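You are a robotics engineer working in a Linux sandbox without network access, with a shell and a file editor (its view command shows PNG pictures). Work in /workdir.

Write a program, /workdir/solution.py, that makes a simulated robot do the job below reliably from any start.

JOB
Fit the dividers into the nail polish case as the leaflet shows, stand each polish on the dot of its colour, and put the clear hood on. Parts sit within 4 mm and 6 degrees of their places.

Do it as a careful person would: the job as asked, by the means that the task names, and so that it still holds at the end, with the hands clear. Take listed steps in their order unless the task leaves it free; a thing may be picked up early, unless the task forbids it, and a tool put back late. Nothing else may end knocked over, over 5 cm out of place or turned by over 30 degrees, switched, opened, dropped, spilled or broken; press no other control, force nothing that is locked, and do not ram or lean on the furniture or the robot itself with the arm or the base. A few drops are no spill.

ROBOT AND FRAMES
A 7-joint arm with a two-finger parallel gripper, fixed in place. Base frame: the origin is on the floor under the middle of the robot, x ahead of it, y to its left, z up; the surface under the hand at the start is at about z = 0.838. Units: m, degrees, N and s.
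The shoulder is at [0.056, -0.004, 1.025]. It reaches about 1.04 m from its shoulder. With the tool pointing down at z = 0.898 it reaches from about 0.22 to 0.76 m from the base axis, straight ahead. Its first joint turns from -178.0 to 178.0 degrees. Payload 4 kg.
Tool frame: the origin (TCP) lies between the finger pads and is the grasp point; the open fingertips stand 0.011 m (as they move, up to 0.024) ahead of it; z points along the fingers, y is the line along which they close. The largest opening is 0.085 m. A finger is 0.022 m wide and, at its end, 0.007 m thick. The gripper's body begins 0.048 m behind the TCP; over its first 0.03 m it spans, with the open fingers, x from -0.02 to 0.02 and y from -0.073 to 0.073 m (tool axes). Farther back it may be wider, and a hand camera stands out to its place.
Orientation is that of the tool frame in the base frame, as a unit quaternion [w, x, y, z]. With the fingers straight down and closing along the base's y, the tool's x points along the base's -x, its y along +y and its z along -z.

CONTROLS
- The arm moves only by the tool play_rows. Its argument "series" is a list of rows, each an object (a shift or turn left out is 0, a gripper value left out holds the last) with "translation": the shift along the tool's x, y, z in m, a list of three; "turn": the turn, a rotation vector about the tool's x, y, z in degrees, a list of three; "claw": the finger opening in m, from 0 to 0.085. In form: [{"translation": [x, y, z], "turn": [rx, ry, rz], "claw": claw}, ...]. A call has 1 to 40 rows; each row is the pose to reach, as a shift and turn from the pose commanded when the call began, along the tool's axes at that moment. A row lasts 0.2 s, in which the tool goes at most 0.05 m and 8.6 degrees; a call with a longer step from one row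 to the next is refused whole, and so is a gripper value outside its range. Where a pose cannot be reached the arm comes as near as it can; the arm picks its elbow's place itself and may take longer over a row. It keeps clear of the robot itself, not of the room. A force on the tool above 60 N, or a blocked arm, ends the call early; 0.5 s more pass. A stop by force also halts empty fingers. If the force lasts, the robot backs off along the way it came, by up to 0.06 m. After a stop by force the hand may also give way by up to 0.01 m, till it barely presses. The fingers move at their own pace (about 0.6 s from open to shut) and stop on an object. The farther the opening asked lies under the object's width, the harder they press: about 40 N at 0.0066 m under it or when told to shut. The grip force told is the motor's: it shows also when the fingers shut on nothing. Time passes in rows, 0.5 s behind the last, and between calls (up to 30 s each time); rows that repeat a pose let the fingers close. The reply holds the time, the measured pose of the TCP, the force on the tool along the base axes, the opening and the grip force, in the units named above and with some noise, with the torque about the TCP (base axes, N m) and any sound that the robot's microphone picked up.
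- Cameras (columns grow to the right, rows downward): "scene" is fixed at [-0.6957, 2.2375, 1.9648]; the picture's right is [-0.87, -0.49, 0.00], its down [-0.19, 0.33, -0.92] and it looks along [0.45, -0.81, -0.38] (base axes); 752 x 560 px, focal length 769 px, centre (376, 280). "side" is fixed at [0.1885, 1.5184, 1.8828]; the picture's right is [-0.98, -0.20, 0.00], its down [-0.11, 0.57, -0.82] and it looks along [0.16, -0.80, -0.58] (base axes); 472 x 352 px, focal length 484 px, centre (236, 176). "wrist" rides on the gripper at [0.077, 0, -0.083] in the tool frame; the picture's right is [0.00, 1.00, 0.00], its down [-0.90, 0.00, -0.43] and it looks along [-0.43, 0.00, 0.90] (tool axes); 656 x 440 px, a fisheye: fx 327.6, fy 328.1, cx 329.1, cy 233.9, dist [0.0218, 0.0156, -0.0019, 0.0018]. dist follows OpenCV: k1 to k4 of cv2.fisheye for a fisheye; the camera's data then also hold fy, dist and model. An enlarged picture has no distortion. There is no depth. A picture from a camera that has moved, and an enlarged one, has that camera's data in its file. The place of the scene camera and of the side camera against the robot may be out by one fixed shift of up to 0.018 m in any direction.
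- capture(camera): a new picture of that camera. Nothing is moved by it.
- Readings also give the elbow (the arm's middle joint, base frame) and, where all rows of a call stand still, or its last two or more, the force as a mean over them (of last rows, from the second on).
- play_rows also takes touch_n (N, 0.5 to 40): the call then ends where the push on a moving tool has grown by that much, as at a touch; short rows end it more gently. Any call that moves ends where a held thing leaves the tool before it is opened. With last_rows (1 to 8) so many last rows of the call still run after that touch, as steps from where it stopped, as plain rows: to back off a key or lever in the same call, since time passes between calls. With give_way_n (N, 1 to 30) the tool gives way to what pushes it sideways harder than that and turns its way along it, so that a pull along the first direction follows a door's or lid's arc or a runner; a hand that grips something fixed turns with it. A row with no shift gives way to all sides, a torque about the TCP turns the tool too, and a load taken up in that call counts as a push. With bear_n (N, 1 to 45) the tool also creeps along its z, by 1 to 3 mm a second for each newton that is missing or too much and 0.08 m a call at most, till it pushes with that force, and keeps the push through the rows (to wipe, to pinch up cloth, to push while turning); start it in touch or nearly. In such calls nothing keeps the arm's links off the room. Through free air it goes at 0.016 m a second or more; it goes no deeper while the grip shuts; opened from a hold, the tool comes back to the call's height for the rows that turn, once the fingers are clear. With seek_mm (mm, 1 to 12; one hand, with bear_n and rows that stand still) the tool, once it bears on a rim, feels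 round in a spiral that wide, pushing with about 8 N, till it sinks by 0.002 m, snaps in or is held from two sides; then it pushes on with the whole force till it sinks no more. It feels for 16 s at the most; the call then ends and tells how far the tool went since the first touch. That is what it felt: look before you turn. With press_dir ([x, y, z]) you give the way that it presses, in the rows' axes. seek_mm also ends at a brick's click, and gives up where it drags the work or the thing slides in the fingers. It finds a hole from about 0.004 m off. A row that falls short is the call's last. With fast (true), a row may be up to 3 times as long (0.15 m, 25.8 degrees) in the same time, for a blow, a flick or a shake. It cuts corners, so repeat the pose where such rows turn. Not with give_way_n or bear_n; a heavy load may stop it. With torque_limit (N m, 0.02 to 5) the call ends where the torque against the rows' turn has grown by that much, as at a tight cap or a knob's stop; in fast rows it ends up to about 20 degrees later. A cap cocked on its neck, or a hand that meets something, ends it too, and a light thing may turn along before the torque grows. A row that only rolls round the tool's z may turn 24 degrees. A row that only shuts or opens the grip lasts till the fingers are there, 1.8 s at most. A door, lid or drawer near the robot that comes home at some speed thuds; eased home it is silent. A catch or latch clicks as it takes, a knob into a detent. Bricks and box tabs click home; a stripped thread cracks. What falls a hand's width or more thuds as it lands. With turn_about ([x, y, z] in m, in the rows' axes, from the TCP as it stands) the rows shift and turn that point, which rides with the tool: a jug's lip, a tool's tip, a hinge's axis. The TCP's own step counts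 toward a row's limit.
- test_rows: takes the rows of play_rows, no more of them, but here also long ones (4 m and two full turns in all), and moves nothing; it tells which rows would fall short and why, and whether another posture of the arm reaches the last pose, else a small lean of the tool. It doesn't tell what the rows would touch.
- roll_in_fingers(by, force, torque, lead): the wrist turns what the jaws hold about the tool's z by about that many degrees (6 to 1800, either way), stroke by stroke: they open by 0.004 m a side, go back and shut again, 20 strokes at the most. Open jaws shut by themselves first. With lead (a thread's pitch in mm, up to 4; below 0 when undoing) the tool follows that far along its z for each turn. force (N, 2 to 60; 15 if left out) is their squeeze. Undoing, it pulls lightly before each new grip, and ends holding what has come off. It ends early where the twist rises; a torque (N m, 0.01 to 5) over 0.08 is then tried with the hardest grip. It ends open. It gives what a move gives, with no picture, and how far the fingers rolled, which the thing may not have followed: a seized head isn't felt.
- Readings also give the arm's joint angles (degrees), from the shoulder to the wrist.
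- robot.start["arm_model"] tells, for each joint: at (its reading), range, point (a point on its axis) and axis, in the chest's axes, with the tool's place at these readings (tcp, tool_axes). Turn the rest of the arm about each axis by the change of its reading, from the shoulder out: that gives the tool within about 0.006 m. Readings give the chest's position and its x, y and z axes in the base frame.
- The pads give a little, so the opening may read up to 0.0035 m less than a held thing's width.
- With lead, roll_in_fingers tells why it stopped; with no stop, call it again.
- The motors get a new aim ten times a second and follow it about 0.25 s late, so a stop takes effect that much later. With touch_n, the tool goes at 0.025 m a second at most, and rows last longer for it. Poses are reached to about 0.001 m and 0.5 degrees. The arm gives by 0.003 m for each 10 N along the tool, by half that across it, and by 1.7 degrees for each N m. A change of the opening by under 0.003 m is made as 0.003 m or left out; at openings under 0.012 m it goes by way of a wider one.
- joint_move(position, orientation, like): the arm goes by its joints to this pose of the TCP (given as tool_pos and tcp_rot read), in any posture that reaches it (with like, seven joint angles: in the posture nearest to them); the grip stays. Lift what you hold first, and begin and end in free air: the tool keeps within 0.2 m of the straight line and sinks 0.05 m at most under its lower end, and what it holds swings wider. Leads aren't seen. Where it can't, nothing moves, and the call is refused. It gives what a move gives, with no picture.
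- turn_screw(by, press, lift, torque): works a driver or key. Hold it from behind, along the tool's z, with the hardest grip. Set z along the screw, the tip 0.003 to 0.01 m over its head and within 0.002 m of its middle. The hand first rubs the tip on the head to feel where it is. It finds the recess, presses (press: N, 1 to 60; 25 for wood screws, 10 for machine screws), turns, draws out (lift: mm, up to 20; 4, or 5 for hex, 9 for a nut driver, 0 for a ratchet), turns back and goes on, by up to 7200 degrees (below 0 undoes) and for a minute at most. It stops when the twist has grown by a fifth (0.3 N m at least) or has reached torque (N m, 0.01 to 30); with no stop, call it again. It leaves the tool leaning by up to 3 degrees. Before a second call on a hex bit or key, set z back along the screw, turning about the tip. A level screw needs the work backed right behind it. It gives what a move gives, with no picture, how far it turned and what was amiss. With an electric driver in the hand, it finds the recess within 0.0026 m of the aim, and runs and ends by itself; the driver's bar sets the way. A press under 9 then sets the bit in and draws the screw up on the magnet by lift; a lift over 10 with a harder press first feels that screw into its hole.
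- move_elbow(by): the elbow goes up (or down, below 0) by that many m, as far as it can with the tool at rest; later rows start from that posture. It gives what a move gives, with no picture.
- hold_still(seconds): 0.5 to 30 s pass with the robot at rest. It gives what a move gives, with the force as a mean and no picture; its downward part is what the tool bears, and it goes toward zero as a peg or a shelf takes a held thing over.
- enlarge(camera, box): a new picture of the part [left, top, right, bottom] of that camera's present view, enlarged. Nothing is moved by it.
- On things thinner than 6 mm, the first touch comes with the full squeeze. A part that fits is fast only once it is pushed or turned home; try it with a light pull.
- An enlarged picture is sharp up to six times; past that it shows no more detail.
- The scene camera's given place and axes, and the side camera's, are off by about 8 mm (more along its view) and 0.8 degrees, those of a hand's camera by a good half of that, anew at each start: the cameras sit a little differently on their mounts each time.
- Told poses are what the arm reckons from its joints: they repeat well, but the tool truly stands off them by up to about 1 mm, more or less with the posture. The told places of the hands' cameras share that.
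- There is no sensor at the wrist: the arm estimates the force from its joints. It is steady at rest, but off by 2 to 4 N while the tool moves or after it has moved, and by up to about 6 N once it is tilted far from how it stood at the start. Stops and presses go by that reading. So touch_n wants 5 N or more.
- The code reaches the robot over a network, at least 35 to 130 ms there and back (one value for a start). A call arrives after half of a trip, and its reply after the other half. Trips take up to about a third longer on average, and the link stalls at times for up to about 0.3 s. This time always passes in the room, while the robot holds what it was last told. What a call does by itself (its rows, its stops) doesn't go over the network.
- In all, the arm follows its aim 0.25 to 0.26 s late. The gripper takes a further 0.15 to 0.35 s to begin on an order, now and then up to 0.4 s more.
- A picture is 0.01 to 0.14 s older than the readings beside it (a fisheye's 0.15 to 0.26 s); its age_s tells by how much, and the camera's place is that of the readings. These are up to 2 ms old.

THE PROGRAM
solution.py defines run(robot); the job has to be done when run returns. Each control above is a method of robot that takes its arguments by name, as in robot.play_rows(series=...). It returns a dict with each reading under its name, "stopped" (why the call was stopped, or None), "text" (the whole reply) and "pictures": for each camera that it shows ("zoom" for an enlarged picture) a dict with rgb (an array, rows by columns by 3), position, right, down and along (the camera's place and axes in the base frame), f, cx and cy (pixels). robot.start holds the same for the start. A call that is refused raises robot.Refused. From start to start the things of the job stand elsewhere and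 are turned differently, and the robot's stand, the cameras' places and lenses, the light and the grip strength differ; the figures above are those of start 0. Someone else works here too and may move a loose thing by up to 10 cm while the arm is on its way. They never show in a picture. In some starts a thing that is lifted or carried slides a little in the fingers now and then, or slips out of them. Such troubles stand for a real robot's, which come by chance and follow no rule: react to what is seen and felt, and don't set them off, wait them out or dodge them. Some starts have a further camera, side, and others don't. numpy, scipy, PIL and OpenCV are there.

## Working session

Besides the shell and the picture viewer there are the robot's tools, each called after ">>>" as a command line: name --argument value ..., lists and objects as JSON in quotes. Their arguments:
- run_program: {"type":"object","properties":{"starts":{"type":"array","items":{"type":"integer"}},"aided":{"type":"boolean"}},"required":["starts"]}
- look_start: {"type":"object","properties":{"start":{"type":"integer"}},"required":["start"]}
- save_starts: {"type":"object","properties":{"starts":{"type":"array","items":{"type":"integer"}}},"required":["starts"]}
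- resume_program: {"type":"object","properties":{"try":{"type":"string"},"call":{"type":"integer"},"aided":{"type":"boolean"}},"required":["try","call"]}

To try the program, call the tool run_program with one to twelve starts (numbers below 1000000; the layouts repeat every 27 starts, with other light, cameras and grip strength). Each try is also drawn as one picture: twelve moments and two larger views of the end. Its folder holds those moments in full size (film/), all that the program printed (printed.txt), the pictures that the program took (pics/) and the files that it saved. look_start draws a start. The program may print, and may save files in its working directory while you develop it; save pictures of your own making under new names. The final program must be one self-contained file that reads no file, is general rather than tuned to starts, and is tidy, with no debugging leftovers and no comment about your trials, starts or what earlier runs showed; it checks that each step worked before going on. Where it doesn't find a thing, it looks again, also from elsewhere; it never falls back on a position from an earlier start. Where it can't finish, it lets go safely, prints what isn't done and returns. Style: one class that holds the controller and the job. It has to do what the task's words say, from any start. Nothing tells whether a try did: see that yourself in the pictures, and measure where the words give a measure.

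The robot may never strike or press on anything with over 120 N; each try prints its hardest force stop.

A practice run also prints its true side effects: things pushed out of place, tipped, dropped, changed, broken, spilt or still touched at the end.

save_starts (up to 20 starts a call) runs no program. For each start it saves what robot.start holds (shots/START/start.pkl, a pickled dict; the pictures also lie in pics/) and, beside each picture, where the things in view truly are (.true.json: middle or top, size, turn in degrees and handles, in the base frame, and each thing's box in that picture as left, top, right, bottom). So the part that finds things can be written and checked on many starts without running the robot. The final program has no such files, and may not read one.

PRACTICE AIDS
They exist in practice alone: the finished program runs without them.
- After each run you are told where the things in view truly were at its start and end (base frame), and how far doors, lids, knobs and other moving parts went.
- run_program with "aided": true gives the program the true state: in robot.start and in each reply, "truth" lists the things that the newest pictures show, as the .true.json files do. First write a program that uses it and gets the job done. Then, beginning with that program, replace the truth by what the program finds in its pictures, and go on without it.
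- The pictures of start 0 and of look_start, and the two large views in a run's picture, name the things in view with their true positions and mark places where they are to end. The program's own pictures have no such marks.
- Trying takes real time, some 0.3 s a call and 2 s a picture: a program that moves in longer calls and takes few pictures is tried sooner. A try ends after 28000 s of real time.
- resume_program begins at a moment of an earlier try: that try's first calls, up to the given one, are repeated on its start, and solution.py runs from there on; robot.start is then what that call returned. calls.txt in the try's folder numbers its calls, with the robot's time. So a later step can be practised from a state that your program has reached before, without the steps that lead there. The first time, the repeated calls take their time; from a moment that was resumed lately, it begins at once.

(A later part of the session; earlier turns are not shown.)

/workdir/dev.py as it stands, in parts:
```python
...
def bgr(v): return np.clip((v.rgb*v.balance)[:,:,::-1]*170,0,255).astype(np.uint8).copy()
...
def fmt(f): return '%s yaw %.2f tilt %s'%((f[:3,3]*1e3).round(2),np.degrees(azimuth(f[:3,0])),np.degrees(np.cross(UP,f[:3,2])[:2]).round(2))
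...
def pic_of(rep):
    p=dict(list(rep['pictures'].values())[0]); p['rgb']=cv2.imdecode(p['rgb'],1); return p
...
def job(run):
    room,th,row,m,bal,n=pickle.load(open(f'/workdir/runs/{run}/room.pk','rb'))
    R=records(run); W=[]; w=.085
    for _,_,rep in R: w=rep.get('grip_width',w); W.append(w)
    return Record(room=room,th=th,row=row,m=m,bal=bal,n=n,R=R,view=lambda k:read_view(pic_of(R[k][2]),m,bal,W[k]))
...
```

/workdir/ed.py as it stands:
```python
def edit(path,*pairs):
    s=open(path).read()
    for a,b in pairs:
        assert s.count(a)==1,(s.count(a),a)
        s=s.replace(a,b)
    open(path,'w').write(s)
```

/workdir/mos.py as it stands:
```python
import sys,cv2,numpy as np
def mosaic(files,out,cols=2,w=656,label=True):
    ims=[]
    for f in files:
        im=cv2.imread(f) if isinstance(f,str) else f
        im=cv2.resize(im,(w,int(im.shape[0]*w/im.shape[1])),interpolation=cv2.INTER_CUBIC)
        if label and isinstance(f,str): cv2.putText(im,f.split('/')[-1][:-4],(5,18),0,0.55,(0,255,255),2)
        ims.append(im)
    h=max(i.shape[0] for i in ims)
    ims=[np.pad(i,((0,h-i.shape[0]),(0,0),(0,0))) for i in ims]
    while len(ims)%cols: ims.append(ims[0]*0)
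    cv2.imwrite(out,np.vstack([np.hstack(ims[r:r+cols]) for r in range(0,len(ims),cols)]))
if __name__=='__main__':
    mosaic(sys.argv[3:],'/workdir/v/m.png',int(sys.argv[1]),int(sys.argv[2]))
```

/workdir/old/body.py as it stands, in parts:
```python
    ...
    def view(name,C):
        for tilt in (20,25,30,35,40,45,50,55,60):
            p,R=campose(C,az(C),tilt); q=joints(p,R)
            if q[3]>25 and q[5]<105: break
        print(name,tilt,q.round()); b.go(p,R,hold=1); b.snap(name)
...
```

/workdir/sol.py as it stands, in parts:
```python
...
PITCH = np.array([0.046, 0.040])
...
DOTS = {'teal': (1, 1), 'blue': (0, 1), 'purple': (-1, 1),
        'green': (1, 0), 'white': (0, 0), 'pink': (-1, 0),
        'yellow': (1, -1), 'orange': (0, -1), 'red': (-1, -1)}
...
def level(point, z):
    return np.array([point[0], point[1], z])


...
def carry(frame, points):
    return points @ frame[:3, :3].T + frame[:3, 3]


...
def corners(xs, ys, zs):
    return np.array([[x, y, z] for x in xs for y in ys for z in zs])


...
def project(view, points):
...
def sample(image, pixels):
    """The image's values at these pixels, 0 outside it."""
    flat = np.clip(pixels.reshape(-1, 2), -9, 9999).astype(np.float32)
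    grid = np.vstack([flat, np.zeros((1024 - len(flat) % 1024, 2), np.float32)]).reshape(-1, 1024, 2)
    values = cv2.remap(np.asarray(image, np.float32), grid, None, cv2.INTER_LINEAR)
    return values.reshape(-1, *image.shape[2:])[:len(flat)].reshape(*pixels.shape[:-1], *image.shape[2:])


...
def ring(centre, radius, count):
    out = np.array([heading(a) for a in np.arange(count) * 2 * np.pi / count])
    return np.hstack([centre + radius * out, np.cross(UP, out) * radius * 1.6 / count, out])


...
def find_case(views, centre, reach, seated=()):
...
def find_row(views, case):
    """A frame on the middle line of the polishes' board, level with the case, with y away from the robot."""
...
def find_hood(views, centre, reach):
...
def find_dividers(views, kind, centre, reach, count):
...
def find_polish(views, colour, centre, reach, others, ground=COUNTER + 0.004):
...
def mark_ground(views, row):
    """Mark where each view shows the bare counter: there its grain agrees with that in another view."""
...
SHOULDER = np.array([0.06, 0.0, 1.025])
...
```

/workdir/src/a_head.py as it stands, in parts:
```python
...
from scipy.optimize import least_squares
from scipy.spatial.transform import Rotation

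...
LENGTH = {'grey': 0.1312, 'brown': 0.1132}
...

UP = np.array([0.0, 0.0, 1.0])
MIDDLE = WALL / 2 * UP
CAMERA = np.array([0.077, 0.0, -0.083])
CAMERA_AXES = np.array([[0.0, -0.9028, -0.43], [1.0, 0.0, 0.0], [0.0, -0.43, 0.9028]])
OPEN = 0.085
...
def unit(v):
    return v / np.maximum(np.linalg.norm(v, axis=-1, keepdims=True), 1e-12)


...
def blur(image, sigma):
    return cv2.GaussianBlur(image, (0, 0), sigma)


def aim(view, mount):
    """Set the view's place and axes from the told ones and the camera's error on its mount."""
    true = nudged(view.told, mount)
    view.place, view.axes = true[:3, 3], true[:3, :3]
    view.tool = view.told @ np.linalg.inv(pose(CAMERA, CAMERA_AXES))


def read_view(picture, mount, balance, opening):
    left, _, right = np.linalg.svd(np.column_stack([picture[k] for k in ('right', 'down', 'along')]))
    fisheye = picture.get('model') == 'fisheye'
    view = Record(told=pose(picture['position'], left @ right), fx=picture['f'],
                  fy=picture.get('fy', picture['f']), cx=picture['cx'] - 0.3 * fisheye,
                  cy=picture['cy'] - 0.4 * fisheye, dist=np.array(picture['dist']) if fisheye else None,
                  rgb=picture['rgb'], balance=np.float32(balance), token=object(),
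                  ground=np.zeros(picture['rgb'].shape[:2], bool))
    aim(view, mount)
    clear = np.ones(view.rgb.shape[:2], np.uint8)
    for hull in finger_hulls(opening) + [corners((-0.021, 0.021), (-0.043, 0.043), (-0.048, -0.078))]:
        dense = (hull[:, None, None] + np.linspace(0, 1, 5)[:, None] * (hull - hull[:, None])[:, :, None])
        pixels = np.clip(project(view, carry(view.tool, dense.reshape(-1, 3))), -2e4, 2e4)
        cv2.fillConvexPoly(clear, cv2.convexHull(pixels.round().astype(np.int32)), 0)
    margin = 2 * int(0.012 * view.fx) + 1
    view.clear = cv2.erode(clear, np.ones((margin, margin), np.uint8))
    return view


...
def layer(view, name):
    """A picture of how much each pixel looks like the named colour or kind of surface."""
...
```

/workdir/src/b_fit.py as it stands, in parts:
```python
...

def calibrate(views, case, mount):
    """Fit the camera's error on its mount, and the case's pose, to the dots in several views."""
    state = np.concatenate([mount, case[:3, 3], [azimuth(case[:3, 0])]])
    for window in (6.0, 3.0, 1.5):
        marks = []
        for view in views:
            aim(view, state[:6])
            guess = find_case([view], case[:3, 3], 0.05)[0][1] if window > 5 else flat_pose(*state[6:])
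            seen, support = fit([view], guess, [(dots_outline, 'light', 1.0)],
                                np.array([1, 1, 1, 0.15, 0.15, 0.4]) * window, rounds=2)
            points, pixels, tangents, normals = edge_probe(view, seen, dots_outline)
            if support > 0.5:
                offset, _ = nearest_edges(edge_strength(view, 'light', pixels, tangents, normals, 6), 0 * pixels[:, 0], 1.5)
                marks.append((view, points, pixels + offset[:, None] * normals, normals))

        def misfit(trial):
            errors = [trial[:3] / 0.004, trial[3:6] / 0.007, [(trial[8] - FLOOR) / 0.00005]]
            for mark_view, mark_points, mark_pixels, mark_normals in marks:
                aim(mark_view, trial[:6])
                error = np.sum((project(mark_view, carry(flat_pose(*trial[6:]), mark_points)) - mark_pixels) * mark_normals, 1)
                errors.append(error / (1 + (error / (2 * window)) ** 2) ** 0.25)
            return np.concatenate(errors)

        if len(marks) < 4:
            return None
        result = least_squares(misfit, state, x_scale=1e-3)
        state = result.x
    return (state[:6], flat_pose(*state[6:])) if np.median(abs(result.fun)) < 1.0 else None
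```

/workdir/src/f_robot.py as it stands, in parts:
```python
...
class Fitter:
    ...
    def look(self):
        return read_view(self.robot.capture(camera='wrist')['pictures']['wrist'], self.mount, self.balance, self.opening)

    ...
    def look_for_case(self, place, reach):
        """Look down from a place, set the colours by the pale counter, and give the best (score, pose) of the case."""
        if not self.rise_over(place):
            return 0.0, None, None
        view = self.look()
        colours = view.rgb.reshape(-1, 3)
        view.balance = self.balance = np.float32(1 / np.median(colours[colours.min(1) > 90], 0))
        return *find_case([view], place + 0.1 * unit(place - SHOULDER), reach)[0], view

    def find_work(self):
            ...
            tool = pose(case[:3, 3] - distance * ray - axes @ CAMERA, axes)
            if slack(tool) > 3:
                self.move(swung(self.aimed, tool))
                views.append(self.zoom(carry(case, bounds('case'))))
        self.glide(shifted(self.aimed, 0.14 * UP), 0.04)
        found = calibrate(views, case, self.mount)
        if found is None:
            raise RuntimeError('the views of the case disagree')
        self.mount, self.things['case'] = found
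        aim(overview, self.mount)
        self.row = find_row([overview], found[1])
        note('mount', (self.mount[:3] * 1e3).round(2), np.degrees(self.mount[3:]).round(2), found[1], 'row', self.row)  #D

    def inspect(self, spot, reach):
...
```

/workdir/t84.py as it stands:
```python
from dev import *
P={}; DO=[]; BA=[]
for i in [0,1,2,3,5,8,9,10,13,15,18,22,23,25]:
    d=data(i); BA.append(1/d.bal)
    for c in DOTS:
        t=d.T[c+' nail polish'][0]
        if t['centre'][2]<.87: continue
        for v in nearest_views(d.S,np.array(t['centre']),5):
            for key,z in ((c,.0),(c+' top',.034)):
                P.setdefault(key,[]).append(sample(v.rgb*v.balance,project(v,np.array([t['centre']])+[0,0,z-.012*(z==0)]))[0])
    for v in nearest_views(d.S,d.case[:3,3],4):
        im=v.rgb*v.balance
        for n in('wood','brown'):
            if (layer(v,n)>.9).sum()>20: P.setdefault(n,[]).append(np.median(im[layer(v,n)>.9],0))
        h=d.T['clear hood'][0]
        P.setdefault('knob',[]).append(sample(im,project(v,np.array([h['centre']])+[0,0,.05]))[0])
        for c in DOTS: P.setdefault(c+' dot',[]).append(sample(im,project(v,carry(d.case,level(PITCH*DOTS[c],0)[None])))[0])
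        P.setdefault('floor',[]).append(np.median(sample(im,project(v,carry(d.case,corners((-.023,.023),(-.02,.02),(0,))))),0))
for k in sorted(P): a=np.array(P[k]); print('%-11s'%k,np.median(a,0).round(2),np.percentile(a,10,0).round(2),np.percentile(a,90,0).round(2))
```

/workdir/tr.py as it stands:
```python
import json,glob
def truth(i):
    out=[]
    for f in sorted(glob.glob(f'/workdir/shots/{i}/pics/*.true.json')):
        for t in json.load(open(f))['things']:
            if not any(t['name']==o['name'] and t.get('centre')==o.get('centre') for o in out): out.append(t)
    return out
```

View /workdir/v/m.png

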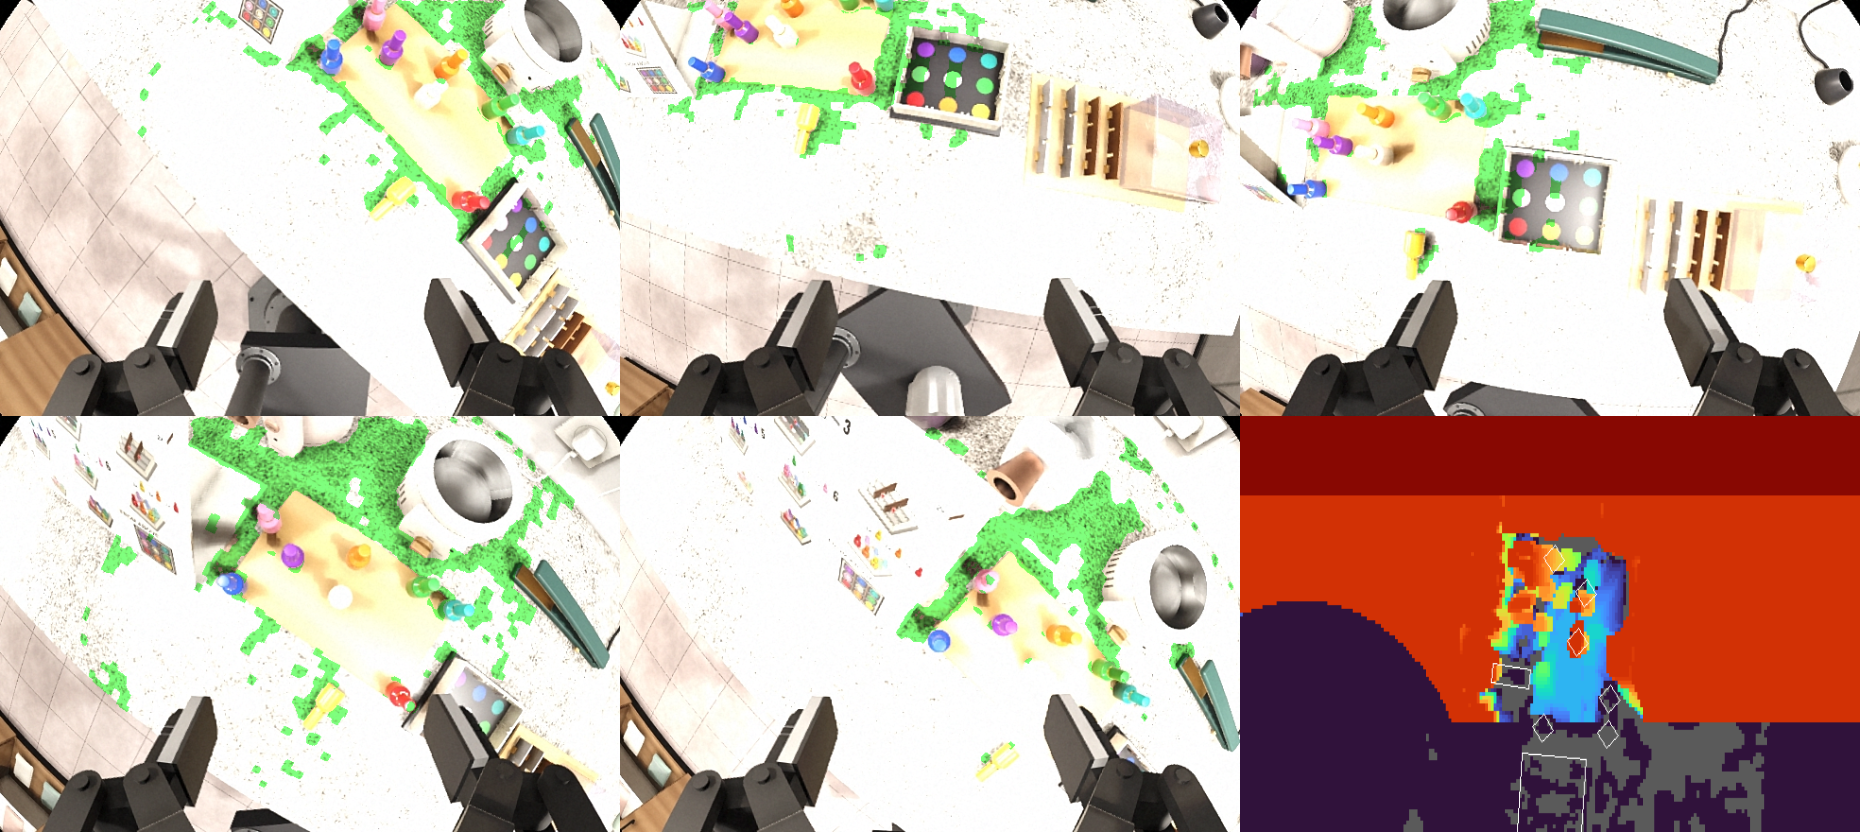

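```bash
cd /workdir && export OMP_NUM_THREADS=1 && sed -i "s/        t=d.T\[c+' nail polish'\]\[0\]/        if c+' nail polish' not in d.T: continue\n        t=d.T[c+' nail polish'][0]/" t84.py && python3 t84.py
```

```text
blue        [0.35 0.43 0.86] [0.25 0.29 0.62] [0.48 0.62 1.19]
blue dot    [0.41 0.62 1.18] [0.29 0.5  0.95] [0.97 1.07 1.28]
blue top    [0.43 0.68 1.25] [0.32 0.58 1.17] [0.71 0.87 1.34]
brown       [0.45 0.3  0.19] [0.37 0.24 0.12] [0.57 0.43 0.3 ]
floor       [0.49 0.5  0.55] [0.39 0.39 0.44] [0.88 0.9  0.97]
green       [0.36 0.68 0.26] [0.25 0.49 0.16] [0.52 0.91 0.47]
green dot   [0.55 1.01 0.65] [0.44 0.9  0.53] [0.89 1.13 0.99]
green top   [0.42 0.99 0.54] [0.24 0.78 0.33] [0.69 1.14 0.8 ]
knob        [0.89 0.8  0.39] [0.62 0.53 0.2 ] [1.04 0.96 0.52]
orange      [1.03 0.6  0.18] [0.86 0.46 0.12] [1.16 0.75 0.33]
orange dot  [1.15 0.85 0.5 ] [1.08 0.77 0.42] [1.24 1.04 0.9 ]
orange top  [1.23 0.92 0.46] [1.1  0.79 0.33] [1.3  1.05 0.82]
pink        [1.01 0.69 0.8 ] [0.82 0.48 0.52] [1.16 0.82 0.98]
pink dot    [1.14 0.89 1.09] [0.84 0.61 0.74] [1.21 1.02 1.18]
pink top    [1.22 0.99 1.19] [1.08 0.76 0.98] [1.32 1.13 1.31]
purple      [0.58 0.3  0.68] [0.46 0.22 0.51] [0.75 0.45 0.88]
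purple dot  [0.61 0.34 0.88] [0.43 0.27 0.57] [0.88 0.82 1.07]
purple top  [0.84 0.52 1.14] [0.73 0.36 1.04] [0.96 0.82 1.23]
red         [0.89 0.27 0.2 ] [0.7  0.19 0.11] [1.1  0.41 0.46]
red dot     [0.94 0.33 0.36] [0.8  0.22 0.26] [1.03 0.67 0.72]
red top     [1.14 0.44 0.51] [1.05 0.3  0.37] [1.23 0.82 0.89]
teal        [0.34 0.7  0.63] [0.24 0.51 0.38] [0.45 0.95 0.98]
teal dot    [0.42 0.89 0.92] [0.23 0.69 0.7 ] [0.97 1.12 1.18]
teal top    [0.39 0.99 1.03] [0.24 0.83 0.86] [0.76 1.11 1.15]
white       [1.03 1.02 1.01] [0.76 0.71 0.65] [1.16 1.17 1.17]
white dot   [1.24 1.29 1.35] [1.14 1.19 1.25] [1.31 1.37 1.43]
white top   [1.23 1.29 1.35] [1.13 1.17 1.24] [1.33 1.38 1.44]
wood        [1.03 0.95 0.77] [0.92 0.83 0.68] [1.12 1.04 0.83]
yellow      [1.04 0.94 0.27] [0.87 0.7  0.15] [1.23 1.21 0.51]
yellow dot  [1.12 1.1  0.62] [1.01 0.97 0.41] [1.22 1.18 0.93]
yellow top  [1.27 1.26 0.63] [1.19 1.18 0.53] [1.34 1.34 0.9 ]
```

```bash
cd /workdir && export OMP_NUM_THREADS=1 && cat > t86.py <<'E'
from dev import *
import json
def probe(V,case):
    out={}
    for key,pts in (('floor',corners((-.023,.023),(-.02,.02),(0,))),('blue',ring(level(PITCH*DOTS['blue'],0),.005,6)[:,:3]),('teal',ring(level(PITCH*DOTS['teal'],0),.005,6)[:,:3]),('green',ring(level(PITCH*DOTS['green'],0),.005,6)[:,:3])):
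        out[key]=np.median([np.median(sample(v.rgb*v.balance,project(v,carry(case,pts))),0) for v in V],0)
    return 'floor %s ratio %s blue %s teal %s green %s'%(out['floor'].round(2),(out['floor']/out['floor'][1]).round(3),out['blue'].round(2),out['teal'].round(2),out['green'].round(2))
for run in ['018_start78','019_start81','019_start82','019_start83','019_start84','019_start87','019_start88','019_start90','021_start111']:
    J=job(run); V=[J.view(k) for k in range(5,28) if J.R[k][0]=='enlarge']; print(run,(1/J.bal).round(),probe(V,J.th['case']))
E
python3 t86.py
```

```text
018_start78 [175. 166. 154.] floor [0.5  0.5  0.53] ratio [0.998 1.    1.067] blue [0.36 0.61 1.23] teal [0.39 0.88 0.91] green [0.6  1.02 0.68]
019_start81 [199. 189. 179.] floor [0.44 0.45 0.49] ratio [0.985 1.    1.09 ] blue [0.31 0.55 1.14] teal [0.3  0.8  0.83] green [0.6  0.95 0.69]
019_start82 [192. 186. 177.] floor [0.46 0.47 0.51] ratio [0.974 1.    1.086] blue [0.34 0.57 1.11] teal [0.38 0.84 0.87] green [0.55 0.97 0.64]
019_start83 [185. 183. 176.] floor [0.51 0.52 0.55] ratio [0.985 1.    1.063] blue [0.37 0.64 1.22] teal [0.42 0.91 0.94] green [0.6  1.05 0.68]
019_start84 [166. 158. 151.] floor [0.43 0.44 0.48] ratio [0.973 1.    1.091] blue [0.27 0.5  1.07] teal [0.28 0.78 0.8 ] green [0.45 0.92 0.54]
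019_start87 [170. 156. 145.] floor [0.43 0.43 0.46] ratio [0.996 1.    1.058] blue [0.32 0.57 1.14] teal [0.38 0.82 0.83] green [0.59 0.96 0.66]
019_start88 [173. 167. 163.] floor [0.51 0.53 0.57] ratio [0.971 1.    1.08 ] blue [0.34 0.59 1.11] teal [0.38 0.89 0.9 ] green [0.59 1.02 0.67]
019_start90 [179. 165. 159.] floor [0.42 0.44 0.48] ratio [0.97  1.    1.098] blue [0.29 0.53 1.07] teal [0.34 0.79 0.81] green [0.52 0.92 0.61]
021_start111 [255. 254. 251.] floor [0.57 0.55 0.54] ratio [1.041 1.    0.986] blue [0.4  0.63 1.01] teal [0.42 0.94 0.9 ] green [0.61 1.   0.63]
```

```bash
cd /workdir && export OMP_NUM_THREADS=1 && cp -r src src_030 && python3 - <<'E'
from ed import edit
edit('src/a_head.py',
("""from scipy.spatial.transform""","""from scipy.spatial import cKDTree
from scipy.spatial.transform"""),
("""
UP = np.array([0.0, 0.0, 1.0])
""","""# Red, green and blue against the counter's: the case's floor, and the bright surfaces that may burn out in a picture.
FLOOR_COLOUR = np.array([0.46, 0.47, 0.508])
BRIGHT = np.array([[1.1, 1.1, 1.1], [1.03, 0.95, 0.77], [1.03, 0.92, 0.66], [1.03, 0.6, 0.18], [1.23, 0.88, 0.46],
                   [1.04, 0.96, 0.27], [1.27, 1.26, 0.63], [1.01, 0.69, 0.8], [1.22, 0.95, 1.13], [1.1, 0.33, 0.25],
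                   [1.14, 0.44, 0.51], [0.84, 0.52, 1.14], [0.43, 0.68, 1.25], [0.42, 0.99, 0.54], [0.39, 0.99, 1.03]])

UP = np.array([0.0, 0.0, 1.0])
"""),
("""def read_view(""",'''def restored(rgb, balance):
    """The picture with its burnt-out channels raised to those of the bright surface that would look most alike."""
    shades = (BRIGHT[:, None] * np.linspace(0.6, 1.3, 36)[:, None] / balance).reshape(-1, 3)
    lost = np.maximum(shades - 254, 0)
    image, burnt = rgb.astype(np.uint16), rgb.max(-1) > 248
    _, nearest = cKDTree(np.column_stack([shades - lost, 0.1 * lost.max(1)])).query(np.pad(rgb[burnt], ((0, 0), (0, 1))))
    image[burnt] += lost[nearest].astype(np.uint16)
    return image


def read_view('''),
("rgb=picture['rgb'], balance","rgb=restored(picture['rgb'], balance), balance"))
edit('src/f_robot.py',
("""        self.mount, self.things['case'] = found
        aim(overview, self.mount)
        self.row = find_row([overview], found[1])
""","""        self.mount, self.things['case'] = found
        if self.balance.min() < 1 / 235:
            self.balance = balance_by_floor(views, found[1])
        self.row = find_row([read_view(overview, self.mount, self.balance, OPEN)], found[1])
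"""),
("""        view = self.look()
        colours = view.rgb.reshape(-1, 3)
        view.balance = self.balance = np.float32(1 / np.median(colours[colours.min(1) > 90], 0))
        return *find_case([view], place + 0.1 * unit(place - SHOULDER), reach)[0], view
""","""        picture = self.robot.capture(camera='wrist')['pictures']['wrist']
        self.balance = 1 / np.median(picture['rgb'][picture['rgb'].min(-1) > 90], 0)
        view = read_view(picture, self.mount, self.balance, self.opening)
        return *find_case([view], place + 0.1 * unit(place - SHOULDER), reach)[0], picture
"""),
("and give the best (score, pose) of the case.","and give the case's score and pose, and the picture."))
edit('src/b_fit.py',("""def calibrate(""",'''def balance_by_floor(views, case):
    """The colour balance for a camera in which the counter burns out, from the case's dark floor."""
    points = carry(case, corners(*zip(-PITCH / 2, PITCH / 2), (0.0,)))
    return FLOOR_COLOUR / np.median([sample(blur(view.rgb, 4), project(view, points)) for view in views], (0, 1))


def calibrate('''))
E
cat > t87.py <<'E'
from dev import *
J=job('021_start111'); case=J.th['case']
bal=balance_by_floor([J.view(k) for k in range(5,28) if J.R[k][0]=='enlarge'],case); print(1/bal)
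view=lambda k:read_view(pic_of(J.R[k][2]),J.m,bal,.085)
t=time.time(); V=[view(k) for k in range(28,60) if J.R[k][0]=='capture']; print(time.time()-t)
print(fmt(find_row([view(10)],case))); row=find_row(V[:7],case); print(fmt(row)); mark_ground(V,row)
print('hood',[(round(s,2),fmt(f)) for s,f in find_hood(V,row[:3,3],.55)[:2]])
for kind in LENGTH: print(kind,[(round(s,2),(f[:3,3]*1e3).round().tolist()) for s,f in find_dividers(V,kind,carry(row,np.array([.22,0,0])),.25,8)[:4]])
for c in DOTS: print(c,[(round(s,2),(f[:3,3]*1e3).round().tolist()) for s,f in find_polish(V,c,row[:3,3],.6,{'case':case,'hood':J.th['hood']})[:3]])
ims=[]
for v in (V[3],V[10],V[12]):
    im=bgr(v); ims.append(im)
for v in (V[3],V[10],V[12]):
    ims.append((np.dstack([layer(v,'grey'),layer(v,'ground'),layer(v,'wood')])*255).astype(np.uint8))
cv2.imwrite('v/m.png',np.vstack([np.hstack([cv2.resize(i,(620,416)) for i in ims[k:k+3]]) for k in (0,3)]))
E
python3 t87.py
```

```text
[308.9673913  289.33988531 262.05708661]
1.1358389854431152
[393.37 460.71 838.  ] yaw -45.00 tilt [0. 0.]
[393.37 460.71 838.  ] yaw -45.00 tilt [0. 0.]
hood [(np.float64(0.51), '[603.26 173.83 837.26] yaw 140.60 tilt [ 0.05 -0.03]'), (np.float64(0.07), '[150.89 951.38 842.52] yaw 137.72 tilt [-0.  0.]')]
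grey [(np.float64(0.65), [468.0, 285.0, 846.0]), (np.float64(0.6), [438.0, 310.0, 846.0]), (np.float64(0.4), [408.0, 275.0, 846.0]), (np.float64(0.21), [317.0, 480.0, 838.0])]
brown [(np.float64(0.59), [496.0, 262.0, 846.0]), (np.float64(0.55), [526.0, 237.0, 846.0]), (np.float64(0.16), [302.0, 495.0, 838.0]), (np.float64(0.12), [555.0, 560.0, 838.0])]
teal [(0.41, [356.0, 599.0, 844.0]), (0.17, [636.0, 515.0, 853.0]), (0.16, [527.0, 640.0, 859.0])]
blue [(0.57, [68.0, 685.0, 845.0]), (0.04, [24.0, 721.0, 856.0])]
purple [(0.36, [151.0, 704.0, 845.0])]
green [(0.42, [313.0, 637.0, 845.0])]
white [(np.float64(0.36), [203.0, 642.0, 847.0]), (np.float64(0.11), [869.0, 185.0, 841.0]), (np.float64(0.1), [146.0, 651.0, 855.0])]
pink [(0.57, [129.0, 762.0, 845.0]), (0.02, [703.0, 112.0, 856.0]), (0.01, [18.0, 1037.0, 856.0])]
yellow [(0.36, [180.0, 521.0, 852.0]), (0.04, [1009.0, -18.0, 851.0])]
orange [(0.16, [235.0, 689.0, 845.0]), (0.13, [492.0, 629.0, 856.0]), (0.07, [475.0, 257.0, 856.0])]
red [(0.35, [261.0, 498.0, 842.0])]
```

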